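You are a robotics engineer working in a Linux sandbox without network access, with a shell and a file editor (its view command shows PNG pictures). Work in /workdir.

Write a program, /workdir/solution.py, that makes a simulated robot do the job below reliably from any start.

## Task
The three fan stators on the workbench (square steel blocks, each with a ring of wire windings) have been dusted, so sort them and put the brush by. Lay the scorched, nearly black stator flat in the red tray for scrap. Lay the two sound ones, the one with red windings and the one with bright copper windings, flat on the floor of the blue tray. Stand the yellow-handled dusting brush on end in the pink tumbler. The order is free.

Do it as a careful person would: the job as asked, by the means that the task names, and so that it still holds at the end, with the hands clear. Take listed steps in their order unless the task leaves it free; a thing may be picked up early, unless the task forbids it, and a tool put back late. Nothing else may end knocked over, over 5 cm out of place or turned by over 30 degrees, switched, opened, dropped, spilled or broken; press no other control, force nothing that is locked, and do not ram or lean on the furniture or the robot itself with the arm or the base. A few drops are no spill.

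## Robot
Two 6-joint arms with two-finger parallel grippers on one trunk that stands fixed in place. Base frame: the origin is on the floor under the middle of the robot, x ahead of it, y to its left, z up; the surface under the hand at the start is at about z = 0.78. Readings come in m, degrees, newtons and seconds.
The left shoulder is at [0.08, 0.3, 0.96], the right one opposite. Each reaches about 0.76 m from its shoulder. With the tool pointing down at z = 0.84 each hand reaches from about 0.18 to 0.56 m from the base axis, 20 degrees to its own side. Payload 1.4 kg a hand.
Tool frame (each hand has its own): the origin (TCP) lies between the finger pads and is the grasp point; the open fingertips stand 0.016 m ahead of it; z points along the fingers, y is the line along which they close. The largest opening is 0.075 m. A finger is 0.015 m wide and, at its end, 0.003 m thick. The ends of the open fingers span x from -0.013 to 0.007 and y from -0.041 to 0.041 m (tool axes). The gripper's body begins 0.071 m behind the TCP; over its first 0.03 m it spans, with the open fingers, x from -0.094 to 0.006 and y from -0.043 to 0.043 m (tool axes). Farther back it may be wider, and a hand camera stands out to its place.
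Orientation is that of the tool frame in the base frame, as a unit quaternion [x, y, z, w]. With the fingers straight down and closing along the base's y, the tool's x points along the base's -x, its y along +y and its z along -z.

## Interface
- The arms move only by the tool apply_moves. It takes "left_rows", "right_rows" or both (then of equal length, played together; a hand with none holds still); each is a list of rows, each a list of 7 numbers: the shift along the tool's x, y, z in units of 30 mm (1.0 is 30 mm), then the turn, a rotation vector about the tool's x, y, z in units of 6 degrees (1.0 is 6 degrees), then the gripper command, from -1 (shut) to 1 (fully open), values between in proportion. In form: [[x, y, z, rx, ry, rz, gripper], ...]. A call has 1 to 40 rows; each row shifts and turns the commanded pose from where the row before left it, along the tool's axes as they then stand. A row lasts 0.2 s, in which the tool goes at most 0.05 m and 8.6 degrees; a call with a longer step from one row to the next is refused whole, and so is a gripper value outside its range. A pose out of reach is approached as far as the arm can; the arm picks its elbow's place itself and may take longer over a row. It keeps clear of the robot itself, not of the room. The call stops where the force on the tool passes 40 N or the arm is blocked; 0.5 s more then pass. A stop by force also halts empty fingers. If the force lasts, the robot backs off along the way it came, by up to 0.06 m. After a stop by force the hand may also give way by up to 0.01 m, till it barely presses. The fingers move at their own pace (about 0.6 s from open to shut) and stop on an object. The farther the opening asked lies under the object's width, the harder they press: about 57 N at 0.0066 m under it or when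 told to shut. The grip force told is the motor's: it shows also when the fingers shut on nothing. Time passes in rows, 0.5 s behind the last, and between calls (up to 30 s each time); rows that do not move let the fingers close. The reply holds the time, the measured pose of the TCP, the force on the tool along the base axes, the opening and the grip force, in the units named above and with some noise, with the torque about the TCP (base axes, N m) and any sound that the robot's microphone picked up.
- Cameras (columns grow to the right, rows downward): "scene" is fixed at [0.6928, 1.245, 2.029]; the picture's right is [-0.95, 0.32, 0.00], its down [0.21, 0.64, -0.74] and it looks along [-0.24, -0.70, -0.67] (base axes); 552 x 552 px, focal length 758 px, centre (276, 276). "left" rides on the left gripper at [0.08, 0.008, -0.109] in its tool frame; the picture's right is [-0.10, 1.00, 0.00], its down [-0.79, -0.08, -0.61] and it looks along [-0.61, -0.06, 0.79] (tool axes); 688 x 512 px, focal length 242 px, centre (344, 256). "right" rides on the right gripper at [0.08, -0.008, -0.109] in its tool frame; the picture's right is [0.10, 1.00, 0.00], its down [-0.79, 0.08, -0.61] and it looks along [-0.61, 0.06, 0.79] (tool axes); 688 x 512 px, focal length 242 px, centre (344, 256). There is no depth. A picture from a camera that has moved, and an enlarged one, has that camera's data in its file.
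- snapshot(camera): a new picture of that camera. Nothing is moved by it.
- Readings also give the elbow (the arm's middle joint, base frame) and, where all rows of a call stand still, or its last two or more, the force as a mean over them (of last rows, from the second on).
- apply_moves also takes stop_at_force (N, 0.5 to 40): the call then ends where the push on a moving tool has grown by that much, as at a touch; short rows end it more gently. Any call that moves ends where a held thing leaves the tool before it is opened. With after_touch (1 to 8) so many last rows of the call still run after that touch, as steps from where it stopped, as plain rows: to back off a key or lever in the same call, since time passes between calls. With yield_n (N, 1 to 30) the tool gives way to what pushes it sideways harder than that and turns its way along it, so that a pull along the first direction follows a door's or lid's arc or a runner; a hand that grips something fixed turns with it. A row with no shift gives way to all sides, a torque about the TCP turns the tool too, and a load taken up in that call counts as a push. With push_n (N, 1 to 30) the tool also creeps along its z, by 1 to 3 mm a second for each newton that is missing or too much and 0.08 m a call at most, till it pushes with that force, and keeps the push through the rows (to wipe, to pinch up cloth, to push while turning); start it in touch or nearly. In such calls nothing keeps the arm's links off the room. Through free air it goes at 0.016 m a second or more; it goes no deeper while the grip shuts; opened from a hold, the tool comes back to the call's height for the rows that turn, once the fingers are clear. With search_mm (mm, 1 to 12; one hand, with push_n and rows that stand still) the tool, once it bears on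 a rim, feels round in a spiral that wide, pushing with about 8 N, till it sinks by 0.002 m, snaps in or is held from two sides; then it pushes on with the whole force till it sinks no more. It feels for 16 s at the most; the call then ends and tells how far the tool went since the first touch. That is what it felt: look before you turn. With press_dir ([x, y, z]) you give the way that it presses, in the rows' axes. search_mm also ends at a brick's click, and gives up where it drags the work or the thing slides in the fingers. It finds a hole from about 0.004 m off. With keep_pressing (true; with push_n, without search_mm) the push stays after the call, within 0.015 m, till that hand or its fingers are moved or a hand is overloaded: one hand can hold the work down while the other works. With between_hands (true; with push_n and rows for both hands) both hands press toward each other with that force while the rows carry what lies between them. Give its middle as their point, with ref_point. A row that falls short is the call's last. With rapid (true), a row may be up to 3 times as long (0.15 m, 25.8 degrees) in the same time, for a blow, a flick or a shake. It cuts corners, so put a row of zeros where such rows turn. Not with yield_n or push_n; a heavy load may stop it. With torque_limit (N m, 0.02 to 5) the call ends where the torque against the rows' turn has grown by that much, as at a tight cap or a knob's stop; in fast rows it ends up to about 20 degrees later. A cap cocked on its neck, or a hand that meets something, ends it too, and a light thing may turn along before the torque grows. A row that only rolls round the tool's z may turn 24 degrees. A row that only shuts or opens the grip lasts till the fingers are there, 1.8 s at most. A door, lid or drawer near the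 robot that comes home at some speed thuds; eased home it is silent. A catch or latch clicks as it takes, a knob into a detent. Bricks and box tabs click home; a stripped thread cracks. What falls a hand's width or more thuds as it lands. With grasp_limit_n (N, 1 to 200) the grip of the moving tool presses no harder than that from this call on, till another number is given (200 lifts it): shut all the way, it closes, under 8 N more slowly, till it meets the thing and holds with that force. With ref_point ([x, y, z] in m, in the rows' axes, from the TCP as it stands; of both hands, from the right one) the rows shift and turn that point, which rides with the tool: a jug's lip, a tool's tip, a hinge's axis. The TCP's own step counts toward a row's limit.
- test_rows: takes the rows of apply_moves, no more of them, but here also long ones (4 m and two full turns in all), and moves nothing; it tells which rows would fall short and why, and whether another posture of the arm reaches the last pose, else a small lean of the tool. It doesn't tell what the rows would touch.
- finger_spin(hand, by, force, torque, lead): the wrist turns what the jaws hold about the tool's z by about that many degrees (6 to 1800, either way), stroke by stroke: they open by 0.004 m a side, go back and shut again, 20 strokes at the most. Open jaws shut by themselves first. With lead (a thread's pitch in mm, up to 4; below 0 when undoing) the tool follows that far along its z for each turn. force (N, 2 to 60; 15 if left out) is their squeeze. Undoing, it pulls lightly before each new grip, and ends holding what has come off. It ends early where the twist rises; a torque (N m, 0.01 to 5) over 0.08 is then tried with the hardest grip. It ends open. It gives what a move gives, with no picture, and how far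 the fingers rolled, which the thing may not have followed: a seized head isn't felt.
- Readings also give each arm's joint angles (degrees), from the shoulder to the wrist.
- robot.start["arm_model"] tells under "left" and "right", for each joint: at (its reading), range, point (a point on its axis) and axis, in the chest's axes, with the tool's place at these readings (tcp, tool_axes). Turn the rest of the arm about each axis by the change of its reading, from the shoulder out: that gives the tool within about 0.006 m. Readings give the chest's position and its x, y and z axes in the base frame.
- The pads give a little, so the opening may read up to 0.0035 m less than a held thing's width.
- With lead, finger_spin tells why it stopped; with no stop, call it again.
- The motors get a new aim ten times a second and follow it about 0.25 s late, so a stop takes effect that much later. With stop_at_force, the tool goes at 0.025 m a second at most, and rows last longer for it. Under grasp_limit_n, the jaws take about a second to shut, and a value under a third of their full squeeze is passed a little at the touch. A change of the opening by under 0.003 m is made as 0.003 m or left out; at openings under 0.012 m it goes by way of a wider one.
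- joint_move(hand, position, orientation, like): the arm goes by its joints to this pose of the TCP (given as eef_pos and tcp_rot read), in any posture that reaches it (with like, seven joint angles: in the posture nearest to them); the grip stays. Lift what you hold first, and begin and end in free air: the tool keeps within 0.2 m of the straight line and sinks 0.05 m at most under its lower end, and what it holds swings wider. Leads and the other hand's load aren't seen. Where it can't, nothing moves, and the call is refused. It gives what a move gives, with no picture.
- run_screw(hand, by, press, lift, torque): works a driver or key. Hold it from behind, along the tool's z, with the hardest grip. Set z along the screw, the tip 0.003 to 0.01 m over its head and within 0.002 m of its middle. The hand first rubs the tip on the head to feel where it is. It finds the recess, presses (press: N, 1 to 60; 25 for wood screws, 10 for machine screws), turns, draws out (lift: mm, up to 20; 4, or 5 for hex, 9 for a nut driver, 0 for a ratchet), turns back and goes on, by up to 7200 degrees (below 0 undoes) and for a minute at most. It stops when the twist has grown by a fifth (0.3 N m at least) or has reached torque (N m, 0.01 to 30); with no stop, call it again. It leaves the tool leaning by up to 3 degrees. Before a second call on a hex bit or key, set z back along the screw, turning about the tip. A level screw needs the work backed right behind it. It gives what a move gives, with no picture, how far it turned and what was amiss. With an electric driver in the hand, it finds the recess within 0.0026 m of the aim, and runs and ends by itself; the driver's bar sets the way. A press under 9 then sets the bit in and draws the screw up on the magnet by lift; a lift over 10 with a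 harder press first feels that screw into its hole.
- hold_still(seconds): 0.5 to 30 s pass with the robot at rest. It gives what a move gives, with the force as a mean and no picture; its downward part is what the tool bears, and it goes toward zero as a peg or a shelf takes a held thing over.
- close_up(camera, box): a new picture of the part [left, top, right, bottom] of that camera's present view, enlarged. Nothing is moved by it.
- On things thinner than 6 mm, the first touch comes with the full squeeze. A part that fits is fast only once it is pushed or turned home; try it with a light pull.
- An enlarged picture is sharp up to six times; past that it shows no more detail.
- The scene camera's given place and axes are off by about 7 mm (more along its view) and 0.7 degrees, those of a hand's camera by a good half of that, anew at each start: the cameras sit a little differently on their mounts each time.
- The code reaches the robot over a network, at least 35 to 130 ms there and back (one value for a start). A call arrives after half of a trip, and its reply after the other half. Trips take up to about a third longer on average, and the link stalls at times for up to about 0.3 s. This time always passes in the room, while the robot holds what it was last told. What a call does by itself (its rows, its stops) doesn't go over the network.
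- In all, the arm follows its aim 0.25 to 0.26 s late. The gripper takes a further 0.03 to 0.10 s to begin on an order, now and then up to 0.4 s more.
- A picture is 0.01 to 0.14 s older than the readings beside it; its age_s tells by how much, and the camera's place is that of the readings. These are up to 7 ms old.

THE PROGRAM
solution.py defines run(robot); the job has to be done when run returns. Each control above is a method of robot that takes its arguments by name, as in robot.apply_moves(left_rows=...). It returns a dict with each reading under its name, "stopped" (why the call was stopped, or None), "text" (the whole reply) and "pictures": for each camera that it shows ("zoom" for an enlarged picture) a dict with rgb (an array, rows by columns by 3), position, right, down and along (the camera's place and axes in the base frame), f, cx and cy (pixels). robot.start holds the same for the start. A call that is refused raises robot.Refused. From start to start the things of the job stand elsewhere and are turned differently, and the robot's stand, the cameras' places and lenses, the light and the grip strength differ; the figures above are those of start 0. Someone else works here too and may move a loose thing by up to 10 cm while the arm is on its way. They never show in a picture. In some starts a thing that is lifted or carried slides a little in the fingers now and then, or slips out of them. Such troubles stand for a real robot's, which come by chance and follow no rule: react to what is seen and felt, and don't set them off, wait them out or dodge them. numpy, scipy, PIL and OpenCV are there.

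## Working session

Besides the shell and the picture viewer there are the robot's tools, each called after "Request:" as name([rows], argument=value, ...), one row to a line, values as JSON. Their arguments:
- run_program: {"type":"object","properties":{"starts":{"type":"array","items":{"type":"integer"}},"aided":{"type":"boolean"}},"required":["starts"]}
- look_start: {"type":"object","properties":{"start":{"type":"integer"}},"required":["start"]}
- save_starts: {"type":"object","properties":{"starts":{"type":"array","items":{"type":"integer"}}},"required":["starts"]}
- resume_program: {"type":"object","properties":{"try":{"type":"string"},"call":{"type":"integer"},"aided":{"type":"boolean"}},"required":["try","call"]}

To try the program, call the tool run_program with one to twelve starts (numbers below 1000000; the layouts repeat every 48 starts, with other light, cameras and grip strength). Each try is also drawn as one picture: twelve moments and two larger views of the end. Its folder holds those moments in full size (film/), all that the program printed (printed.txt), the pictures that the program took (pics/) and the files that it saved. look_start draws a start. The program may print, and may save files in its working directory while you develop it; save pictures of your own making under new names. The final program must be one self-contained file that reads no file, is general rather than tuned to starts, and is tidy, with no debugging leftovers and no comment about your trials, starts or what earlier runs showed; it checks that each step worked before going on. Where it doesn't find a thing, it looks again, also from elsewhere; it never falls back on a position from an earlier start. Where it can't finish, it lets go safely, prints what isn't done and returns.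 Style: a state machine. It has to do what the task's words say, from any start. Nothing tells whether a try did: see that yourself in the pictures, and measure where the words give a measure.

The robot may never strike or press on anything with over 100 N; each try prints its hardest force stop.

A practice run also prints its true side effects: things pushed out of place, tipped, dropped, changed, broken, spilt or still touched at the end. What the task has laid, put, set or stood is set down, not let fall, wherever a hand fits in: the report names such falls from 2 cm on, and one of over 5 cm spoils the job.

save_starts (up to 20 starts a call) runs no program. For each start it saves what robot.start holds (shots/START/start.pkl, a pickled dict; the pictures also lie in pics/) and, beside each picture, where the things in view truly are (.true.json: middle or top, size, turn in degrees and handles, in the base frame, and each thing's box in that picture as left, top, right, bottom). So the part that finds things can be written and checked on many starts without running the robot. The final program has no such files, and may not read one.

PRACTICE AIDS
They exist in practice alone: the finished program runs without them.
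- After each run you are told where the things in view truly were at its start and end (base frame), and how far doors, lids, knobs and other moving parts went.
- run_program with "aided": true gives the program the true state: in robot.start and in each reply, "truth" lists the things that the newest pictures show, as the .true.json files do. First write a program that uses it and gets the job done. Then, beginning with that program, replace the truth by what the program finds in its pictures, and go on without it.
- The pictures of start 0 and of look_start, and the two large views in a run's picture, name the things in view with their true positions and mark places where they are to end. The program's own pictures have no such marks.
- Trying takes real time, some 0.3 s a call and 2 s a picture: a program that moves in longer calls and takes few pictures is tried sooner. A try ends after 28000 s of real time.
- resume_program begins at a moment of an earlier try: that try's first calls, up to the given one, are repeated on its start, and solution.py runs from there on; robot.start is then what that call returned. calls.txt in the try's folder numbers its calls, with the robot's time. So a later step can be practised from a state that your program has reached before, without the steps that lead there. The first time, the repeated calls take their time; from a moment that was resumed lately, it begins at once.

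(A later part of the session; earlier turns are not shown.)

```bash
cd /workdir/dev; cat p5_plan.py
```

```text
from p4_hand import *
#--

# ---------------------------------------------------------------- planning

OPENINGS = {"stator": FULL_GAP, "brush": 0.052}
HOVER = 0.07
DETOUR_COST = 1.5


def copies(thing):
    """The turns about its own axes that leave a thing's shape the same."""
    spin, flip = grid([0.0, 90.0, 180.0, 270.0] if thing.kind == "stator" else [0.0], [0.0, 180.0])
    return Pose.turned(about(2, spin) @ about(0, flip))


def grips_for(thing):
    """Tool poses in the thing's frame, and what speaks against each."""
    if thing.kind == "stator":
        lean, offset = grid(np.arange(-50, 61, 5.0), [0.0, 0.016])
        places = np.stack([-np.sign(lean) * offset, 0 * lean, 0 * lean + 0.004], axis=-1)
        return Pose(places, tool_axes(0 * lean, lean)), (lean / 45) ** 2 + 0.7 * (offset > 0)
    heading, lean, along = grid([0.0, 180.0], np.arange(-25, 41, 5.0), [-0.042, 0.036])
    axes = tool_axes(heading, lean)
    tips = np.stack([along, 0 * along, 0.006 * np.abs(np.sin(np.radians(lean))) - 0.005], axis=-1)
    return Pose(tips - 0.016 * axes[..., 2], axes), (lean / 45) ** 2 + 4.5 * (along < 0)


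def hooks_for(stator):
    """Tool poses in a stator's frame with the shut fingertips in its bore, and their costs."""
    heading, lean = grid(np.arange(0, 90, 15.0), np.arange(20, 61, 5.0))
    axes = tool_axes(heading, lean)
    tips = about(2, heading) @ [-0.002, 0, stator.half[2] - 0.009]
    return Pose(tips - 0.016 * axes[..., 2], axes), 0.5 * (lean / 45) ** 2


@dataclass
class Site:
    """Poses in which a thing is taken up or set down, in a container or on the bench."""
    poses: Pose
    costs: np.ndarray
    container: Thing = None

    @property
    def in_tumbler(self):
        return bool(self.container) and self.container.kind == "tumbler"

    @property
    def rise(self):
        """How far over its pose a thing is clear of the container's walls."""
        return 2 * self.container.half[2] + 0.02 if self.container else HOVER


@dataclass
class Move:
    name: str
    hand: Hand
    pick: Pose
    grip: Pose
    site: Site
    cost: float
    drag: bool = False


class Planner:
    """Chooses hand, grip and place for one thing.

    A whim adds chance to the costs, so that what has failed is not simply repeated.
    """

    def __init__(self, name, things, overview, whim, tight=False):
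        self.name, self.things, self.overview, self.whim = name, things, overview, whim
        self.tight = tight  # whether next to no room will do
        self.others = [thing for thing in things.values() if thing.name != name]
        self.model = Thing(name, ORIGIN)
        self.grips, self.against = grips_for(self.model)

    def goal_site(self):
        container = self.things[GOALS[self.name]]
        if container.kind == "tumbler":
            spin, end, lean = grid(np.arange(0, 360, 10.0), [-90.0, 90.0], [-8.0, 0.0, 8.0])
            turns = about(2, spin) @ about(1, end + lean)
            out = self.model.half[0] - container.half[2] + TUMBLER_FLOOR + 0.005
            poses = Pose(container.pose.p - out * turns[..., 0] * np.sign(end)[:, None], turns)
            return Site(poses, 0.6 * (lean != 0), container)
        spare = container.half[:2] - 0.046
        x, y, spin = grid(np.linspace(-1, 1, 9) * spare[0], np.linspace(-1, 1, 5) * spare[1],
                          np.arange(0, 90, 15.0))
        height = 0 * x + TRAY_FLOOR - container.half[2] + self.model.half[2]
        poses = container.pose @ Pose(np.stack([x, y, height], axis=-1), about(2, spin))
        room = clearance(carried(poses, self.model.balls()), self.others)
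        costs = 3 * ramp(room, 0.03, 0) ** 2
        mates = [name for name in STATORS if name != self.name and GOALS[name] == container.name]
        if any(name not in self.things or not container.holds(self.things[name]) for name in mates):
            gaps = np.maximum(np.abs(x[:, None] - x), np.abs(y[:, None] - y)) - 2 * self.model.half[0]
            costs += 2 * (costs + 3 * ramp(gaps, 0.03, 0) ** 2).min(axis=1)  # room for the next one
        best = [i for i in np.argsort(costs)[:90] if room[i] > (0.004 if self.tight else 0.007)]
        return self.all_ways(poses[best], costs[best], container)

    def room_on_bench(self, poses):
        """The room round the thing at poses on the bench; none where the bench isn't bare."""
        balls = carried(poses, self.model.balls())
        ground = (balls[..., None, :3] * [1, 1, 0] + circle(4, 0.02, BENCH)).reshape(len(balls), -1, 3)
        bare = self.overview.sample("wood", self.overview.picture.project(ground), 5.0) > 0.6
        if self.name in self.things:
            itself = np.append(self.things[self.name].pose.p, norm(self.model.half) + 0.008)
            bare |= sight_room(ground, self.overview.eye, itself[None]) < 0
        return np.where(bare.all(axis=1), clearance(balls, self.others), 0)

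    def bench_site(self):
        """Bare places on the bench, to change the grip or the hand at."""
        span = 90 if self.model.kind == "stator" else 360
        x, y, spin = grid(np.arange(0.28, 0.57, 0.04), np.arange(-0.24, 0.25, 0.04), np.arange(0, span, 30.0))
        poses = Pose(np.stack([x, y, 0 * x + BENCH + self.model.half[2]], axis=-1), about(2, spin))
        room = self.room_on_bench(poses)
        good = np.flatnonzero(room > 0.02)
        good = good[::len(good) // 150 + 1]
        return self.all_ways(poses[good], ramp(room[good], 0.05, 0.02))

    def all_ways(self, poses, costs, container=None):
        alike = copies(self.model)
        return Site((poses[:, None] @ alike).flat(), np.repeat(costs, len(alike.p)), container)

    def table(self, arm, site, grips, gap=None):
        """The cost of each grip at each pose of a site; infinite where the hand can't be there."""
        tools = site.poses[:, None] @ grips
        low, high = arm.solve(tools), arm.solve(tools.shifted(site.rise * UP))
        slack = np.minimum(arm.slack(low), arm.slack(high))
        able = (slack > (0 if self.tight else 4)) & (tools.R[..., 2, 2] < (0.5 if site.in_tumbler else -0.3))
        balls = arm.balls(low[able], OPENINGS[self.model.kind] if gap is None else gap)
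        bulky = np.ones(balls.shape[-2], bool)
        bulky[:2 * len(arm.FINGER)] = np.tile(arm.FINGER[:, 1] < -0.03, 2)
        height = lowest(balls[:, bulky]) - BENCH
        room = np.minimum(clearance(balls, self.others, 0.0 if self.tight else 0.007), height)
        elbow = np.degrees(np.minimum(low[able], high[able])[:, 2])
        cost = (1.5 * ramp(slack[able], 20, 0) ** 2 + 4 * ramp(elbow, 60, 38) ** 2
                + 3 * ramp(room, 0.025, 0) ** 2 + 0.5 * ramp(height, 0.04, 0.02))
        if site.in_tumbler:
            watched = site.container.pose.p + np.concatenate(
                [circle(4, 0.03, 0.05), np.outer([0.08, 0.11, 0.14], UP)])
            hidden = sight_room(watched, self.overview.eye, arm.balls(high[able], 0.025)) < 0.008
            cost += 5 * hidden.mean(axis=-1)
        costs = np.full(able.shape, np.inf)
        costs[able] = np.where(room > (0 if self.tight else 0.005), cost, np.inf)
        return costs + site.costs[:, None]

    def start_site(self):
        return self.all_ways(self.things[self.name].pose[None], [0.0])

    def least(self, arm, site):
        """The least cost of each grip anywhere at a site."""
        return self.table(arm, site, self.grips).min(axis=0, initial=np.inf)

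    def goal_is_full(self, hands):
        return not any(np.isfinite(self.least(hand.arm, self.goal_site())).any() for hand in hands)

    def with_onward(self, site, hands):
        """The site with the cost added of going on from each of its places to the goal."""
        goal, ways = self.goal_site(), len(copies(self.model).p)
        onward = np.min([self.table(hand.arm, site, self.grips) + self.against + self.least(hand.arm, goal)
                         for hand in hands], axis=(0, 2))
        return replace(site, costs=np.repeat(onward.reshape(-1, ways).min(axis=1), ways) + DETOUR_COST)

    def carrying(self, hands, site):
        """The cheapest move of each hand that carries the thing to a site."""
        start = self.start_site()
        for hand in hands:
            costs = self.table(hand.arm, start, self.grips) + self.against + self.least(hand.arm, site)
            costs += self.whim(costs.shape)
            way, grip = np.unravel_index(costs.argmin(), costs.shape)
            yield Move(self.name, hand, start.poses[way], self.grips[grip], site, costs.min())

    def dragging(self, hands):
        """The cheapest move of each hand that draws a stator along the bench, nearer to hand."""
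        thing, start = self.things[self.name], self.start_site()
        lengths = np.arange(0.03, 0.13, 0.015)
        poses = thing.pose.shifted(np.multiply.outer(lengths, circle(24)).reshape(-1, 3))
        room = np.minimum.accumulate(self.room_on_bench(poses).reshape(len(lengths), -1)).ravel()
        free = room > 0.012
        ends = self.all_ways(poses[free], ramp(room[free], 0.04, 0.012))
        onward = self.with_onward(ends, hands).costs
        hooks, against = hooks_for(thing)
        shifts = ends.poses.p - thing.pose.p
        pulling = dot((ends.poses[:, None] @ hooks).R[..., 2], shifts[:, None]) < 0
        for hand in hands if free.any() else ():
            first, last = self.table(hand.arm, start, hooks, 0.0), self.table(hand.arm, ends, hooks, 0.0)
            along = np.full((free.size,) + first.shape, np.inf)
            along[free] = np.maximum(first, last.reshape((-1,) + first.shape))
            worst = np.maximum.accumulate(along.reshape(len(lengths), -1)).reshape(along.shape)[free]
            costs = worst.reshape(last.shape) + last + against + (onward + 8 * norm(shifts))[:, None]
            costs = np.where(pulling, costs, np.inf) + self.whim(costs.shape)
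            end, hook = np.unravel_index(costs.argmin(), costs.shape)
            yield Move(self.name, hand, ends.poses[end].shifted(-shifts[end]), hooks[hook],
                       Site(ends.poses[end], None), costs.min(), drag=True)

    def direct_moves(self, hands):
        return list(self.carrying(hands, self.goal_site()))

    def detours(self, hands):
        """Moves to a better place on the bench, from where the thing then goes to its goal."""
        thing = self.things[self.name]
        moves = list(self.carrying(hands, self.with_onward(self.bench_site(), hands)))
        if thing.kind == "stator" and thing.is_flat and floor_at(thing.pose.p, self.others) == BENCH:
            moves += self.dragging(hands)
        return moves

    def best_place(self, hand, site):
        """The pose at a site in which a hand best sets down what it holds, or None."""
        grip = hand.held.pose.inverse()
        way = norm(hand.arm.solve(site.poses @ grip) - hand.arm.solve(hand.stated))
        costs = self.table(hand.arm, site, grip[None])[:, 0] + 0.25 * way + self.whim(way.shape)
        return site.poses[costs.argmin()] if np.isfinite(costs).any() else None
```

```bash
cd /workdir/dev; cat p6_job.py
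```

```text
from p5_plan import *
#--

# ---------------------------------------------------------------- the job

GRIP_WIDTHS = {"stator": (0.055, 0.0635), "brush": (0.008, 0.034)}
MOST_TRIES = 8
MOST_AIMS = 5
MOST_STOPS = 15
MOST_SEARCHES = 2
GOOD_ENOUGH = 4.0
LOOKOUTS = [(0.48, 0.0), (0.42, -0.3), (0.42, 0.3), (0.12, -0.55), (0.12, 0.55)]


class State(Enum):
    START = auto()
    SURVEY = auto()
    SEARCH = auto()
    CHOOSE = auto()
    APPROACH = auto()
    DRAG = auto()
    GRASP = auto()
    LIFT = auto()
    CARRY = auto()
    AIM = auto()
    SET_DOWN = auto()
    AIM_BRUSH = auto()
    STAND_BRUSH = auto()
    RELEASE = auto()
    RECOVER = auto()
    GIVE_UP = auto()
    DONE = auto()


class Job:
    """The state machine. Each state is a method that gives the next state."""

    def __init__(self, robot):
        self.hands = [Hand(robot, "left"), Hand(robot, "right")]
        self.scene = Camera(robot, "scene", watched=self.hands)
        self.hand = self.hands[0]  # the one at work
        self.things = {}           # where each thing was last seen
        self.clues = {}            # where a missing thing was lost from view
        self.in_view = set()       # the things that the scene camera has shown where they are
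        self.laid = set()          # the things that were set down gently at their goals
        self.tries, self.failures, self.searches = Counter(), Counter(), Counter()
        self.stops = self.aims = 0
        self.overview = self.move = self.place = None
        self.chance = np.random.default_rng(0)

    def run(self):
        state = State.START
        while state is not State.DONE:
            try:
                state = getattr(self, state.name.lower())()
            except Exception as reason:  # whatever went wrong, the hand must not be left as it is
                print(f"Stopped in {state.name}: {reason!r}")
                self.stops += 1
                if state is State.GIVE_UP:
                    break
                state = State.RECOVER if self.stops <= MOST_STOPS else State.GIVE_UP
        undone = [f"the {name} is not in the {GOALS[name]}" for name in GOALS if not self.placed(name)]
        print("Not done: " + "; ".join(undone) if undone else "All done.")

    # ---- what is known

    def others(self, *names):
        return [thing for thing in self.things.values() if thing.name not in names]

    def placed(self, name):
        container = self.things.get(GOALS[name])
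        return name in self.things and bool(container) and container.holds(self.things[name])

    def forget(self, name, clue):
        self.things.pop(name, None)
        self.in_view.discard(name)
        self.clues[name] = clue

    def planner(self, name, failures, tight):
        def whim(shape):
            return 0.6 * max(failures - 1, 0) * self.chance.random(shape)

        return Planner(name, self.things, self.overview, whim, tight)

    def holding(self):
        return bool(self.hand.held) and self.hand.gap > 0.005

    # ---- finding the things

    def start(self):
        for self.hand in self.hands:
            if self.hand.pose.p[2] < BENCH + 0.17:
                self.hand.rise(0.09, 0.04)
            self.hand.park([], BENCH + 0.1)
        return State.SURVEY

    def survey(self):
        """Look with the scene camera, and again if the arms can be parked more out of its way."""
        for _ in range(3):
            for self.hand in self.hands:
                self.hand.park(self.others())
            self.scene.calibrate()
            survey = Survey(self.scene, self.things, self.clues)
            self.overview = survey.overview
            for name in self.in_view - set(survey.found):
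                self.forget(name, self.things[name].pose.p)
            self.things.update(survey.found)
            self.in_view = set(survey.found)
            for hand in self.hands if self.things else ():
                hand.choose_parking(self.others(), self.overview.eye)
            if all(hand.parked for hand in self.hands):
                break
        return State.SEARCH

    def search(self):
        """Look from above with the hands' cameras for what the scene camera has not shown."""
        missing = [name for name in SIZES if name not in self.things and self.searches[name] < MOST_SEARCHES]
        self.searches.update(missing)
        clues = [self.clues[name][:2] for name in missing if name in self.clues]
        for spot in clues + LOOKOUTS:
            if all(name in self.things for name in missing):
                break
            self.hand = self.hands[int(spot[1] < 0)]
            way = np.array(spot) - self.hand.arm.base[:2]
            heading = np.degrees(np.arctan2(way[1], way[0]))
            out = np.clip(norm(way) - 0.1, 0.22, 0.5)
            lean = np.clip(np.degrees(np.arctan2(norm(way) - out + 0.11, 0.3)) - 15, 10, 45)
            lookout = Pose(self.hand.arm.base + about(2, heading) @ [out, 0, 0.04], tool_axes(heading, lean))
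            self.hand.travel(lookout, self.others(), BENCH + 0.1)
            self.hand.camera.calibrate()
            self.things = {**Survey(self.hand.camera, self.things, self.clues).found, **self.things}
            self.hand.park(self.others(), BENCH + 0.1)
        self.searches -= Counter(list(self.things))
        return State.CHOOSE

    def choose(self):
        """Take the easiest thing next; go by way of the bench where the direct move is poor."""
        open_names = [name for name in GOALS
                      if name in self.things and GOALS[name] in self.things
                      and self.tries[name] < MOST_TRIES
                      and not (self.placed(name) and (name in self.laid or name == "brush"))]

        options = []
        for tight in (False, True):
            planners = [self.planner(name, self.failures[name], tight) for name in open_names]
            options = [replace(move, cost=move.cost + 0.8 * self.failures[move.name])
                       for planner in planners for move in planner.direct_moves(self.hands)]
            if all(move.cost > GOOD_ENOUGH for move in options):
                options += [move for planner in planners if not self.placed(planner.name)
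                            for move in planner.detours(self.hands)]
            options = [move for move in options if np.isfinite(move.cost)]
            if options:
                break
        if not options:  # what fills a tray that is still needed gets laid anew
            full = [GOALS[planner.name] for planner in planners if planner.goal_is_full(self.hands)]
            in_the_way = {name for name in self.laid if GOALS[name] in full}
            self.laid -= in_the_way
            return State.CHOOSE if in_the_way else State.DONE
        self.move = min(options, key=lambda move: move.cost + 1.5 * (move.name == "brush"))
        self.hand = self.move.hand
        self.tries[self.move.name] += 1
        self.failures[self.move.name] += 1  # till it has worked
        return State.APPROACH

    # ---- taking up

    def approach(self):
        """Come down over the thing in two steps, with a look after each."""
        hand, name = self.hand, self.move.name
        thing, grasp = self.things[name], self.move.pick @ self.move.grip
        hand.opening = OPENINGS[thing.kind]
        hand.travel(grasp.shifted(HOVER * UP), self.others())
        hand.camera.calibrate()
        near = 0.035 if thing.kind == "stator" else 0.025
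        for height, tolerance, doubt, limit in ((HOVER, 0.006, Doubt(0.04, 0.008, 0.007, 3.0, 4.0), 0.035),
                                                (near, 0.002, Doubt(0.012, 0.002, 0.002, 1.0, 1.5), 0.014)):
            if not hand.reach(grasp.shifted(height * UP), tolerance):
                return State.RECOVER
            seen, in_place = hand.sight(thing, self.others(name), doubt, limit)
            if not in_place:
                self.forget(name, thing.pose.p)
                if seen:
                    seen = levelled(seen, hand.pose.p)
                    self.things[name] = seen.resting(floor_at(seen.pose.p, self.others()))
                return State.RECOVER
        if not hand.settle(grasp.shifted(near * UP), 0.0015):
            return State.RECOVER
        return State.DRAG if self.move.drag else State.GRASP

    def drag(self):
        """Hook the shut fingers into a far stator's bore and draw it nearer."""
        hand, move = self.hand, self.move
        hand.grip(0.0)
        if hand.touch_down(move.pick @ move.grip, 0.008) < 0.01:
            hand.go(move.site.poses @ move.grip, 0.008)
            self.things[move.name] = Thing(move.name, move.site.poses)
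            self.failures[move.name] = 0
        hand.rise(HOVER, 0.012)
        return State.SURVEY

    def grasp(self):
        hand, name = self.hand, self.move.name
        thing, grasp = self.things[name], self.move.pick @ self.move.grip
        hand.trim[2] = min(hand.trim[2], 0)
        if thing.kind == "stator":
            hand.go(grasp, 0.008)
            if hand.pose.p[2] < grasp.p[2] + 0.02:
                hand.settle(grasp, 0.002, rounds=3)
            if hand.pose.p[2] > grasp.p[2] + 0.009:  # a finger has landed on something
                return State.RECOVER
        else:
            hand.touch_down(grasp, 0.006)  # the fingertips rest on the bench
        hand.grip(0.0)
        narrowest, widest = GRIP_WIDTHS[thing.kind]
        if not narrowest < hand.gap < widest:
            hand.grip(OPENINGS[thing.kind])
            return State.RECOVER
        hand.held = Thing(name, self.move.grip.inverse())
        self.forget(name, thing.pose.p)
        self.laid.discard(name)
        self.aims = 0
        return State.LIFT

    def lift(self):
        """Raise the thing, but first draw it out if the trunk overhangs it."""
        hand, load = self.hand, self.hand.load
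        shifts = np.multiply.outer(np.arange(0, 0.07, 0.01), circle(12)).reshape(-1, 3)
        balls = np.concatenate([hand.balls(), carried(load.pose, load.balls())])
        room = clearance(carried(ORIGIN.shifted(shifts), balls), self.others())
        headroom = clearance(carried(load.pose.shifted(shifts + 0.04 * UP), load.balls()), [])
        shift = shifts[((headroom > 0.008) & (room >= min(room[0], 0.005))).argmax()]
        start = (self.move.pick @ self.move.grip).shifted(shift)
        hand.trim[2] = 0.015 if load.kind == "stator" else 0.0
        if shift.any():
            hand.go(start.shifted(0.006 * UP), 0.008)
        in_tray = floor_at(load.pose.p, self.others()) > BENCH
        hand.reach(start.shifted((HOVER if in_tray else 0.045) * UP), 0.008, 0.012)
        return State.CARRY

    # ---- setting down

    def carry(self):
        """Choose the place for the thing as it really sits in the hand, and go over it."""
        hand, move = self.hand, self.move
        if not self.holding():
            return State.RECOVER
        hand.look_at_load()
        self.aims += 1
        planner, self.place = self.planner(move.name, self.aims - 1, tight=True), None
        if self.aims <= MOST_AIMS:
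            if move.site.container:
                move.site = planner.goal_site()
            self.place = planner.best_place(hand, move.site)
        if self.place is None:
            move.site = planner.bench_site()
            self.place = planner.best_place(hand, move.site)
        if self.place is None:
            back = Thing(move.name, move.pick @ move.grip @ hand.held.pose).resting(BENCH)
            self.place = back.pose
        over = self.tool_over(move.site.rise)
        if move.site.in_tumbler:
            hand.travel(hand.vantage(over.shifted(0.02 * UP), move.site.container), self.others())
            return State.AIM_BRUSH
        hand.travel(over, self.others())
        return State.AIM

    def tool_over(self, height):
        """The tool's pose with its load at a height over its place."""
        return (self.place @ self.hand.held.pose.inverse()).shifted(height * UP)

    def container_stays(self):
        """Look with the scene camera whether the container is where it was; note it if not."""
        container = self.move.site.container
        view = container and self.scene.view(container, 0.08, [self.hand.load])
        if view is None:
            return True
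        is_round = container.kind == "tumbler"
        guesses = [container.spun(spin) for spin in ([0.0] if is_round else np.arange(-45, 46, 15.0))]
        seen, match = fit(view, guesses, Doubt(0.11, 0.005, 0, 0, 4.0))
        change = change_between(container.pose, seen.pose)
        if within(change, 0.012, np.inf if is_round else 6.0) or match < SEEN[container.kind]:
            return True
        shift = seen.pose @ container.pose.inverse()
        for thing in self.others():
            if thing is container or thing.kind == "stator" and container.holds(thing):
                self.things[thing.name] = Thing(thing.name, shift @ thing.pose)
        return False

    def sight_container(self, doubt, limit):
        """Put the hand's error right by its own camera's look at the container; tells if it could."""
        container = self.move.site.container
        blockers = self.others(container.name) + [self.hand.load]
        return self.hand.sight(container, blockers, doubt, limit)[1]

    def sight_load(self):
        """Learn how far the load's lower end is off; tells if the scene camera shows it.

        That camera can't tell depth, so the gripped part is taken to be as far away as believed.
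        """
        hand, load = self.hand, self.hand.load
        view = self.scene.view(load, 0.02, self.others())
        if view is None:
            return False
        seen, match = fit(view, [load.spun(spin) for spin in (-5, 5)],
                          Doubt(0.03, 0.008, 0.0, 1.5, 10.0), view.picture.pose.R)
        if match < SEEN_IN_HAND[load.kind]:
            return False
        gripped = (seen.pose @ hand.held.pose.inverse()).p
        ray = unit(gripped - view.eye)
        hand.error[:3] += seen.foot - load.foot + ray * dot(hand.pose.p - gripped, ray)
        return True

    def aim(self):
        """Over the place, check the tray and the load, and line the one up with the other."""
        hand, site = self.hand, self.move.site
        hand.settle(self.tool_over(site.rise), 0.006)
        for _ in range(3 if self.aims <= MOST_AIMS else 0):
            hand.look_at_load()
            if not self.container_stays():
                return State.CARRY
            sure = not site.container or self.sight_container(Doubt(0.036, 0.007, 0.007, 2.5, 4.0), 0.045)
            sure |= self.sight_load()
            off = change_between(hand.pose, self.tool_over(site.rise))
            if not (sure and within(off, 0.045, 20.0) and hand.reach(self.tool_over(site.rise), 0.003)):
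                return State.CARRY
            if within(off, 0.012, 6.0):
                break
        return State.SET_DOWN

    def set_down(self):
        hand = self.hand
        hand.reach(self.tool_over(0.02), 0.004, 0.012)
        hand.go(self.tool_over(0.0), 0.006)
        hand.trim = np.minimum(hand.trim, 0) * np.eye(6)[2]  # the floor takes over the weight
        down = hand.touch_down(self.tool_over(0.0), 0.006) < 0.014
        if self.holding() and (down or self.aims > MOST_AIMS):
            return State.RELEASE
        return State.RECOVER

    def aim_brush(self):
        """Measure the tumbler from beside it, then line the brush up over its mouth."""
        hand, rise = self.hand, self.move.site.rise
        if not (self.container_stays() and self.sight_container(Doubt(0.06, 0.015, 0.012, 3.0, 0.0), 0.06)):
            return State.CARRY
        hand.reach(self.tool_over(rise), 0.006)
        hand.look_at_load()
        self.sight_load()
        near = within(change_between(hand.pose, self.tool_over(rise)), 0.03, 12.0)
        if near and hand.reach(self.tool_over(rise), 0.003) and self.container_stays():
            return State.STAND_BRUSH
        return State.CARRY

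    def stand_brush(self):
        """Lower it by steps, see that it goes freely, and go on till the tumbler's floor is felt."""
        hand = self.hand
        for height in (0.075, 0.04):
            hand.go(self.tool_over(height), 0.012)
            free = hand.pose.p[2] < self.tool_over(height + 0.016).p[2]
            if not (free and hand.settle(self.tool_over(height), 0.004, rounds=2) and self.container_stays()):
                return State.RECOVER
        down = hand.touch_down(self.tool_over(0.0), 0.008) < 0.025
        return State.RELEASE if down and self.holding() else State.RECOVER

    def release(self):
        """Open, draw back, and see that the thing has stayed."""
        hand, site = self.hand, self.move.site
        thing = Thing(self.move.name, self.place)
        if site.in_tumbler:  # no more pressing, or the fingers would sink onto the rim
            hand.trim[2] = 0.0
            hand.go(hand.pose)
        hand.held = None
        hand.grip(FULL_GAP if site.container else OPENINGS[thing.kind])
        self.forget(thing.name, thing.pose.p)
        self.failures[thing.name] = 0
        if site.container:
            self.laid.add(thing.name)
        if site.in_tumbler:
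            hand.rise(0.035, 0.008)
            hand.go(hand.pose.shifted(0.05 * (UP - hand.pose.R[:, 2])), 0.015)
        else:
            hand.rise(HOVER, 0.012)
            if hand.sight(thing, self.others(), Doubt(0.018, 0.005, 0.004, 2.0, 4.0), 0.025)[1]:
                self.things[thing.name] = thing
        return State.SURVEY

    def recover(self):
        """Rise clear; go on carrying what is still held, else look afresh."""
        hand = self.hand
        if self.holding():
            lack = BENCH + self.move.site.rise - hand.load.bottom
            hand.reach(hand.pose.shifted(max(0.02, lack) * UP), 0.008)
            return State.CARRY
        if hand.held:
            self.clues[hand.held.name], hand.held = hand.pose.p, None
        if hand.pose.p[2] < BENCH + 0.16:
            hand.rise(0.06, 0.015)
        return State.SURVEY

    def give_up(self):
        """Lower what is held till it rests, let go and rise clear."""
        hand = self.hand
        if self.holding():
            with suppress(Stopped):
                hand.go(hand.pose.shifted((BENCH - hand.load.bottom) * UP), 0.008)
        with suppress(Stopped):
            hand.grip(FULL_GAP)
            hand.rise(HOVER, 0.015)
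        return State.DONE


def run(robot):
    Job(robot).run()
```

```bash
cd /workdir/dev; cat p3_survey.py; cat trace_run.py; cat brief.py; cat t26.py
```

```text
from p2_vision import *
#--

# ---------------------------------------------------------------- cameras

# The least match with which a thing counts as seen.
SEEN = {"stator": 0.42, "brush": 0.45, "tumbler": 0.4, "tray": 0.38}
SURE = 0.55
SEEN_IN_HAND = {"stator": 0.3, "brush": 0.45}

# Glow and hue of each stator's windings, and how much these vary.
WINDING_COLOURS = {"scorched stator": (0.1, 0.11), "red stator": (0.85, 0.24),
                   "copper stator": (0.75, 0.08)}
WINDING_SPREAD = np.array([0.2, 0.06])


class Camera:
    """A camera on a hand, or the scene camera that watches both, with its stated place put right."""

    def __init__(self, robot, name, hand=None, watched=()):
        self.robot, self.name, self.hand, self.watched = robot, name, hand, watched
        self.whole = Picture.read(robot.start["pictures"][name])
        self.seat = hand.stated.inverse() @ self.whole.pose if hand else self.whole.pose
        self.cast = colour_cast(self.whole)
        self.error, self.trust = ORIGIN, 0.0

    @property
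    def pose(self):
        return (self.hand.pose if self.hand else ORIGIN) @ self.seat @ self.error

    def snapshot(self, box=None):
        if box:
            reply = self.robot.close_up(camera=self.name, box=box)
        else:
            reply = self.robot.snapshot(camera=self.name)
        picture = Picture.read(reply["pictures"]["zoom" if box else self.name])
        return replace(picture, rgb=(picture.rgb.astype(np.float32) + 8) / self.cast - 8)

    def put_right(self, picture):
        belief = self.hand.pose @ self.hand.stated.inverse() if self.hand else ORIGIN
        return replace(picture, pose=belief @ picture.pose @ self.error)

    def calibrate(self):
        """Find the camera's true seat from the empty fingers or the trunk, until that is sure."""
        if self.trust > (0.9 if self.hand else 0.4):
            return
        picture = self.snapshot()
        if self.hand:
            marks = finger_marks(self.hand.stated, self.hand.gap)
            error, match = mount_error(picture, marks, 0.004, 0.3)
        else:
            error, match = mount_error(picture, plate_marks(picture.pose.p), 0.007, 0.5)
        if match > max(self.trust, 0.3):
            self.error, self.trust = error, match

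    def overview(self):
        picture = self.put_right(self.snapshot())
        return View(picture, 1.25 * (picture.pose.p[2] - BENCH))

    def view(self, thing, margin, others=()):
        """An enlarged view of a thing and a margin round it; None if that is out of the picture."""
        whole = replace(self.whole, pose=self.pose)
        radius = norm(thing.half[:2]) + margin
        outline = [circle(12, radius, z) for z in (-radius / 2, radius / 2)]
        pixels = whole.project(thing.pose.p + np.concatenate(outline))
        low = np.clip(pixels.min(axis=0), 0, whole.size).astype(int)
        high = np.clip(pixels.max(axis=0), 0, whole.size).astype(int)
        if (high - low).min() < 12:
            return None
        small = (high - low).max() < 0.75 * whole.size.max()
        picture = self.snapshot([*low.tolist(), *high.tolist()] if small else None)
        if self.hand:
            balls = carried(self.hand.pose, self.hand.arm.hand_balls(self.hand.gap)[:-3])
        else:
            balls = np.concatenate([hand.balls() for hand in self.watched])
        solids = [trunk_distance] + [other.distance for other in others
                                     if norm(other.pose.p - thing.pose.p) < 0.25]
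        return View(self.put_right(picture), norm(thing.pose.p - whole.pose.p), solids, balls)


def levelled(thing, pivot):
    """The thing turned about a pivot till the one of its axes that is most upright is quite so."""
    axis = thing.pose.R[:, np.abs(thing.pose.R[2]).argmax()]
    if abs(axis[2]) < 0.98:
        return thing
    righting = turn(np.cross(axis * np.sign(axis[2]), UP))
    return Thing(thing.name, Pose(pivot + righting @ (thing.pose.p - pivot), righting @ thing.pose.R))


class Survey:
    """What one camera makes out of the job's things from where it is."""

    def __init__(self, camera, known, clues):
        self.camera, self.known, self.clues = camera, known, clues
        self.overview = camera.overview()
        self.found = {}
        self.stators = []  # each with its view, not yet named
        for name in ("tumbler", "red tray", "blue tray"):
            self.keep(*self.best_lying(name))
        self.find_stators()
        self.find_brush()

    def keep(self, thing, match):
        if thing and match > SEEN[thing.kind]:
            self.found[thing.name] = thing

    def others(self, name):
        """The things that may hide this one."""
        return [thing for thing in self.found.values() if thing.name != name]

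    def fit_resting(self, view, name, spot, turns, reach, tilt=0.0):
        """The best fit of a thing that rests on the bench or in a tray, in one of some turns."""
        ray, hand = spot - view.eye, self.camera.hand
        middle = Thing(name, Pose(spot, np.eye(3))).resting(BENCH, ray if "tray" not in name else UP)
        floor = floor_at(spot, self.others(name)) if name in GOALS else BENCH
        guesses = [Thing(name, Pose(middle.pose.p, R)).resting(floor, ray) for R in turns]
        doubt = Doubt(reach, 1.0, 0.008 if hand or tilt else 0.0, max(tilt, 4.0 * bool(hand)), 90.0)
        thing, match = fit(view, guesses, doubt)
        thing = levelled(thing, hand.pose.p if hand else thing.pose.p)
        return thing.resting(floor, thing.pose.p - view.eye), match

    def best_lying(self, name):
        reach = 0.09 if "tray" in name else 0.06
        span = {"tumbler": 1, "red tray": 90, "blue tray": 180, "brush": 360}[name]
        best = None, 0.0
        for spot in spots(self.overview, name, 3):
            view = self.camera.view(Thing(name, Pose(spot, np.eye(3))), reach * 0.6, self.others(name))
            if view and best[1] < 0.7:
                found = self.fit_resting(view, name, spot, about(2, np.arange(0, span, 15.0)), reach)
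                best = max(best, found, key=lambda result: result[1])
            if best[1] >= 0.7:
                break
        return best

    def stator_trials(self, last):
        """Places to try for a stator, and whether for one that leans or stands on edge there.

        First come their last places and where wire shows, then round the places where one is
        lost. Only there can one have tipped.
        """
        wire = spots(self.overview, STATORS[0], 12, self.found.get("red tray"))
        for spot in last + wire:
            yield spot, False
        lost = [place for place in last if self.is_free(place, 0.05)]
        for spot in wire + lost:
            if any(norm(spot - place) < 0.16 for place in lost):
                yield spot, True
        for place in lost:
            for step in circle(6, 0.055):
                yield from ((place + step, False), (place + step, True))

    def is_free(self, place, room):
        return all(norm(place - stator.pose.p) > room for stator, _ in self.stators)

    def find_stators(self):
        spin, tilt = grid(np.arange(0, 360, 20.0), [30.0, 60.0, 90.0])
        lying, leaning = about(2, np.arange(0, 90, 15.0)), about(2, spin) @ about(0, tilt)
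        last = [self.known[name].pose.p if name in self.known else self.clues[name]
                for name in STATORS if name in self.known or name in self.clues]
        last, unsure = [np.append(place[:2], BENCH + 0.025) for place in last], []
        for spot, tipped in self.stator_trials(last):
            if len(self.stators) == len(STATORS):
                break
            guess = Thing(STATORS[0], Pose(spot, np.eye(3)))
            view = self.is_free(spot, 0.045) and self.camera.view(guess, 0.035, self.others(guess.name))
            if not view:
                continue
            fits = [self.fit_resting(view, name, spot, leaning if tipped else lying, 0.036, 12.0 * tipped)
                    for name in ("red stator", "copper stator")]
            stator, match = max(fits, key=lambda result: result[1])
            match -= 0.06 * tipped
            if match > SURE and self.is_free(stator.pose.p, 0.04):
                self.stators.append((stator, view))
            elif match > SEEN["stator"] and any(norm(spot - place) < 0.16 for place in last):
                unsure.append((match, stator, view))
        for _, stator, view in sorted(unsure, key=lambda result: -result[0]):
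            if len(self.stators) < len(STATORS) and self.is_free(stator.pose.p, 0.04):
                self.stators.append((stator, view))
        self.name_stators()

    def name_stators(self):
        """Tell them apart by their windings' colours and by where they were before."""
        costs = np.zeros((len(self.stators), len(STATORS)))
        for i, (stator, view) in enumerate(self.stators):
            colour = winding_colour(view, stator)
            for j, name in enumerate(STATORS):
                gone = norm(self.known[name].pose.p - stator.pose.p) if name in self.known else 1.0
                stayed = ramp(gone, 0.07, 0.035) if self.camera.hand else ramp(gone, 0.04, 0.02)
                costs[i, j] = norm((colour - WINDING_COLOURS[name]) / WINDING_SPREAD) ** 2 - 25 * stayed
        for i, j in zip(*linear_sum_assignment(costs)):
            stator, view = self.stators[i]
            tilt = 0.0 if stator.is_flat else 6.0
            self.found[STATORS[j]], _ = self.fit_resting(
                view, STATORS[j], stator.pose.p, stator.pose.R[None], 0.012, tilt)

    def find_brush(self):
        """Unless it plainly lies on the bench, a stood or lost brush may be in the tumbler."""
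        tumbler = self.found.get("tumbler", self.known.get("tumbler"))
        lying, match = self.best_lying("brush")
        self.keep(lying, match)
        if "brush" in self.known:
            doubtful = abs(self.known["brush"].pose.R[2, 0]) > 0.8
        else:
            doubtful = "brush" in self.clues
        if tumbler and doubtful and match < 0.7:
            self.keep(*self.brush_in(tumbler))

    def brush_in(self, tumbler):
        """Often seen end on, a standing brush is judged by how much of its colour shows."""
        view = self.camera.view(Thing("brush", tumbler.pose.shifted(0.06 * UP)), 0.0, [tumbler])
        if view is None:
            return None, 0.0
        x, y = np.meshgrid(*[np.arange(-0.06, 0.061, 0.002)] * 2)
        over = tumbler.pose.p + np.stack([x, y, 0 * x + 0.075], axis=-1)
        area = view.sample("straw", view.picture.project(over), 1.0).sum() * 0.002 ** 2
        way, lean, spin, end = grid(np.arange(0, 360, 60.0), [16.0], [0.0, 60.0, 120.0], [-90.0, 90.0])
        turns = about(2, way) @ about(1, lean) @ about(2, spin) @ about(1, end)
        guesses = [Thing("brush", Pose(tumbler.pose.p + 0.036 * R[:, 0] * np.sign(R[2, 0]), R))
                   for R in turns]
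        brush, _ = fit(view, guesses, Doubt(0.012, 0.008, 0.004, 8.0, 45.0))
        return brush if tumbler.holds(brush) else guesses[0], area / (4 * np.prod(brush.half[1:]))
"""dev wrapper: runs whole.py, tracing states, fits, plans; the program itself gets no truth"""
import pickle,time,traceback,numpy as np,cv2
import whole as W
NAMES={'scorched fan stator':'scorched stator','red fan stator':'red stator','copper fan stator':'copper stator','yellow dusting brush':'brush','pink tumbler':'tumbler','red tray':'red tray','blue tray':'blue tray'}
L=[];FORCES=[];FITS=[];TR={};S={'t':0,'n':0,'state':''}
def say(*a): L.append(f"{S['n']:3d} {S['t']:5.1f} "+' '.join(str(x) for x in a))
def mm(v): return str((np.asarray(v)*1000).round().astype(int).tolist()).replace(' ','')
def c6(c): return mm(c[:3])+str(np.degrees(c[3:]).round().astype(int).tolist()).replace(' ','')
class Proxy:
    def __init__(s,r):
        s.r=r;s.start=dict(r.start);s.Refused=r.Refused
        if len(s.start.get('pictures',{}))<3 or 'left_eef_pos' not in s.start:
            s.start=dict(r.hold_still(seconds=0.5));s.start['pictures']={c:r.snapshot(camera=c)['pictures'][c] for c in('scene','left','right')}
        s.note(s.start)
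    def note(s,r):
        S['t']=r.get('time_s',S['t'])
        for t in r.get('truth',[]):
            if t['name'] in NAMES and 'centre' in t: TR[NAMES[t['name']]]=t
    def __getattr__(s,k):
        def f(**kw):
            r=getattr(s.r,k)(**kw);S['n']+=1;s.note(r)
            if r.get('stopped'): say('  STOP',r['stopped'][:100])
            if k=='apply_moves':
                h='left' if 'left_rows' in kw else 'right';F=np.linalg.norm(r[h+'_force'])
                if F>25: say('  force',np.round(r[h+'_force']),'q',np.round(r[h+'_joint angles']))
                FORCES.append((S['n'],S['state'],r[h+'_force'],r[h+'_joint angles']))
                if 'hear' in r['text'] or 'sound' in r['text']: say('  sound',[l for l in r['text'].split('\n') if 'hear' in l or 'sound' in l])
            return r
        return f
def wrap(o,name,after):
    g=getattr(o,name)
    def f(*a,**k):
        r=g(*a,**k);after(r,*a,**k);return r
    setattr(o,name,f)
def on_fit(r,view,guesses,doubt,axes=None):
    th,m=r;FITS.append(dict(n=S['n'],state=S['state'],rgb=cv2.imencode('.jpg',np.clip(view.picture.rgb,0,255).astype(np.uint8),[1,95])[1],pose=(view.picture.pose.p,view.picture.pose.R),f=view.picture.focal,c=view.picture.centre,name=th.name,p=th.pose.p,R=th.pose.R,match=m,guess=[(g.pose.p,g.pose.R) for g in guesses],doubt=tuple(vars(doubt).values()),marks=[(k.feature,k.weight,th.pose.to_world(k.points)) for k in W.marks_in(view,th)],truth=TR.get(th.name)))
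    if S['state'] not in('survey','search'): say('  fit',th.name,f'{m:.2f}','d',c6(W.change_between(W.Pose(guesses[0].pose.p,guesses[len(guesses)//2].pose.R),th.pose))[:-1].split('][')[0]+']')
def run(robot):
    t0=time.time();wrap(W,'fit',on_fit)
    wrap(W.Hand,'settle',lambda r,h,pose,tol,**k:say('  settle',r,c6(W.change_between(h.pose,pose)),'trim',c6(h.trim)) if not r or W.norm(pose.p-h.pose.p)>tol else None)
    wrap(W.Hand,'touch_down',lambda r,h,*a:say('  touch',round(r*1e3),'trim',round(h.trim[2]*1e3)))
    wrap(W.Hand,'grip',lambda r,h,o:say('  gap',h.gap) if not o else None)
    wrap(W.Hand,'sight',lambda r,h,th,*a:say('  sight',th.name,r[1],'err',c6(h.error)))
    wrap(W.Job,'sight_load',lambda r,j:say('  sight_brush',r,'err',c6(j.hand.error),'vs truth',mm(j.hand.load.pose.p-TR[j.move.name]['centre']) if TR else ''))
    wrap(W.Hand,'look_at_load',lambda r,h:say('  load',True,c6(W.change_between(J.move.grip.inverse(),h.held.pose)),'gap',h.gap,'tr',mm(h.load.pose.p-TR[h.held.name]['centre']) if TR else ''))
    wrap(W.Camera,'calibrate',lambda r,c:say('  cal',c.name,round(c.trust,2)) if S.get(c.name)!=c.trust and not S.update({c.name:c.trust}) else None)
    wrap(W.Survey,'__init__',lambda r,s,c,k,cl:say('  found',c.name,' '.join(n[:3]+n.split()[-1][:2]+(mm((t.pose.p-TR[n]['centre'])[:2]) if n in TR else mm(t.pose.p[:2]))+('' if abs(t.pose.R[2,2])>.99 else f'tilt{np.degrees(np.arccos(abs(t.pose.R[2,2]))):.0f}') for n,t in s.found.items())))
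    def chosen(r,j):
        if r is W.State.APPROACH:
            m=j.move;g=m.pick@m.grip;say('  move',m.name,m.hand.name,f'cost {m.cost:.1f}','lean',round(np.degrees(np.arcsin(-g.R[2,0]))),'grip',mm(m.grip.p),'DRAG '+mm((m.site.poses.p-m.pick.p)[:2]) if m.drag else '','to',m.site.container and m.site.container.name)
    wrap(W.Job,'choose',chosen)
    for st in W.State:
        n=st.name.lower()
        if n=='done': continue
        def mk(n,g):
            def f(j):
                S['state']=n;h=j.hand
                say(n.upper(),*(('z',mm([h.load.pose.p[2]-j.place.p[2]]),'true',mm(np.array(TR[j.move.name]['centre'])-j.place.p) if TR else '') if n=='release' else ()));return g(j)
            return f
        setattr(W.Job,n,mk(n,getattr(W.Job,n)))
    try:
        J=W.Job(Proxy(robot));mode=open('/workdir/dev/mode.txt').read().split()
        for n in W.GOALS:
            if 'brush' in mode and n!='brush' or 'stators' in mode and n=='brush': J.tries[n]=99
        J.run()
    except Exception: say(traceback.format_exc());print(traceback.format_exc()[-700:])
    finally:
        open('trace.txt','w').write('\n'.join(L)+'\n');pickle.dump(FITS,open('fits.pkl','wb'));pickle.dump(FORCES,open('forces.pkl','wb'))
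        print('calls',S['n'],'t',S['t'],'real',round(time.time()-t0),'tries',dict(J.tries))
"""brief view of traces: python3 brief.py RUNPATTERN"""
import sys,glob,re
for d in sorted(glob.glob('/workdir/runs/'+sys.argv[1])):
    print('==',d.split('/')[-1]);line=''
    LL=open(d+'/trace.txt').readlines()
    for i,l in enumerate(LL):
        m=re.match(r'\s*(\d+)\s+([\d.]+) (.*)',l)
        if not m: print(l.rstrip()[:150]);continue
        n,_,t=m.groups();t=t.strip()
        if t.startswith('move'): print(line);line=f'{n} '+re.sub(r' stator|cost |lean |grip |\[0,0,4\] | tray|ight|eft',"",t[5:])+' |'
        elif t.startswith('fit'):
            w=t.split();sc=float([x for x in w if re.fullmatch(r'-?\d\.\d\d',x)][0])
            if (sc<0.5 and 'stator' not in t or sc<0.42) and not (i+1<len(LL) and any('load True' in x for x in LL[i+1:i+5]) and LL[i].split()[0] in [x.split()[0] for x in LL[i+1:i+5] if 'load True' in x]): line+=f' {n}fit:{w[1]}{sc}'
        elif t.startswith('found'):
            k=len(t.split())-2;bad=[x for x in t.split()[2:] if 'tilt' in x and not x.startswith('brubr') or max(abs(int(v)) for v in re.search(r'\[(.*)\]',x).group(1).split(','))>9]
            if k<7 or bad: line+=f' {n}found{k}{t.split()[1][0]}:'+','.join(bad)
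        elif t.startswith('cal'):
            if float(t.split()[-1])<(0.4 if 'scene' in t else 0.9): line+=' '+t
        elif t.startswith('sight_brush'): line+=' s'+t.split()[1][0]+t.split('truth')[-1].strip()
        elif t.startswith('sight'):
            if 'False' in t: line+=f' {n}sightF:'+t.split()[1]
        elif t.startswith('load'):
            v=[abs(int(x)) for x in re.findall(r'-?\d+',t.split('gap')[0])];t=t.split(' tr')[0]
            if 'False' in t or max(v[:3])>6 or max(v[3:])>5: line+=f' {n}'+t.replace('True ','').replace(' ','')
        elif t.startswith('settle'):
            if 'False' in t: line+=f' {n}settleF'+t.split()[2]
        elif t.startswith('touch'): line+=' t'+t.split()[1]+'/'+t.split()[3]
        elif t.startswith('gap'): line+=' g'+t.split()[1][3:]
        elif t.startswith('RELEASE'): line+=' REL'+t.split('true')[-1].strip()
        elif t=='CARRY' and 'LIFT' in ''.join(LL[i-2:i]): pass
        elif t in('RECOVER','CARRY','GIVE_UP','LOWER'): line+=f' {n}{t[:3]}'
        elif t.isupper() or t.startswith('AIM_') or t.startswith('STAND_'): pass
        else: line+=f' {n}<{t[:70]}>'
    print(line)
"""planner over all layouts, sequentially"""
from vt import *
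from common import *
import whole as W
class H: pass
hands=[]
for n,s in(('L',1),('R',-1)):
    h=H();h.arm=W.Arm(s);h.name=n;hands.append(h)
class OV:
    def __init__(s,eye): s.eye=eye;s.picture=s
    def project(s,p): return p
    def sample(s,n,p,h): return np.ones(p.shape[:-1])
for s in ([int(a) for a in sys.argv[1:]] or range(48)):
    T={NAMES[t['name']]:W.Thing(NAMES[t['name']],W.Pose(np.array(t['centre'],float),about(2,float(t['yaw'])))) for t in truth(s) if t['name'] in NAMES and 'centre' in t}
    J=W.Job.__new__(W.Job);J.hands=hands;J.things=T;J.overview=OV(np.array(load(s)['pictures']['scene']['position']));J.tries=Counter();J.failures=Counter();J.laid=set();J.chance=np.random.default_rng(0)
    o=[];t0=time.time();hard=False
    while J.choose() is W.State.APPROACH:
        m=J.move;J.failures[m.name]=0
        if m.drag: P=m.site.poses
        else:
            c=J.planner(m.name,0,True).table(m.hand.arm,m.site,m.grip[None])[:,0];P=m.site.poses[c.argmin()]
        T[m.name]=W.Thing(m.name,P);g=m.pick@m.grip
        if m.site.container: J.laid.add(m.name)
        if m.cost>2.5 or not m.site.container: o.append(f"{m.name[:3]}{m.hand.name}{m.cost:.1f}/{np.degrees(np.arcsin(-g.R[2,0])):.0f}"+('D'+mm((P.p-m.pick.p)[:2]) if m.drag else '' if m.site.container else 'S')+('down' if m.name=='brush' and m.grip.p[0]<0 else ''))
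    left=[n for n in GOALS if not J.placed(n)]
    if o or left: print(s,' '.join(o),'LEFT '+str(left) if left else '',f'{time.time()-t0:.0f}s')
```

```bash
cd /workdir/dev; cat t55.py; cat ed.py; cat common.py; ls /workdir/runs | tail -8
```

```text
from vt import *
import whole as W
arm=W.Arm(-1)
def pose(heading,out,z,lean):
    heading*=arm.side
    return W.Pose(arm.base+about(2,heading)@[out,0,z],W.tool_axes(heading,lean))
x,y=grid(np.arange(0.3,0.66,0.07),np.arange(-0.4,0.41,0.1));pts=np.stack([x,y,0*x+0.8],-1)
eyes=[np.array([-0.12,-0.53,1.53])]
for az in(-105,-120,-135,-150,-165):
    for el,d in((42,1.0),(50,1.1),(60,1.05)):
        eyes.append([0.45,0,0.78]+d*np.array([np.cos(np.radians(el))*np.cos(np.radians(az)),np.cos(np.radians(el))*np.sin(np.radians(az)),np.sin(np.radians(el))]))
for P in [(70,.26,.08,25),(105,.26,.08,25),(140,.26,.08,25),(35,.26,.08,25),(70,.45,.04,15),(105,.45,.04,15),(140,.45,.04,15),(105,.45,0,0),(140,.45,0,0),(105,.5,.04,15),(140,.5,.04,15),(105,.42,0.0,-10),(140,.42,0.0,-10),(105,.42,0.04,0),(140,.42,0.04,0)]:
    q=arm.solve(pose(*P));b=arm.balls(q,0.075)
    print(P,np.degrees(q[1:4]).round(),[int((W.sight_room(pts,e,b)<0.015).sum()) for e in eyes])
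print(len(pts))
def sub(path,a,b,n=1):
    s=open(path).read();assert s.count(a)==n,(path,a,s.count(a));open(path,'w').write(s.replace(a,b))
def between(path,a,b,new):
    s=open(path).read();assert s.count(a)==1,(path,a,s.count(a));i=s.index(a);j=s.index(b,i) if b else len(s);open(path,'w').write(s[:i]+new+s[j:])
import pickle, json, numpy as np, cv2
def load(s):
    d=pickle.load(open(f'/workdir/shots/{s}/start.pkl','rb'))
    return d
def truth(s):
    out={}
    lst=[]
    for c in ('scene','left','right'):
        t=json.load(open(f'/workdir/shots/{s}/pics/000_{c}.true.json'))
        for th in t['things']:
            key=(th['name'],tuple(th.get('centre',th.get('top'))))
            if key not in out:
                out[key]=th; th['cam']=c
    return list(out.values())
028_start254
028_start255
028_start256
028_start257
028_start258
028_start259
028_start260
033_start250
```

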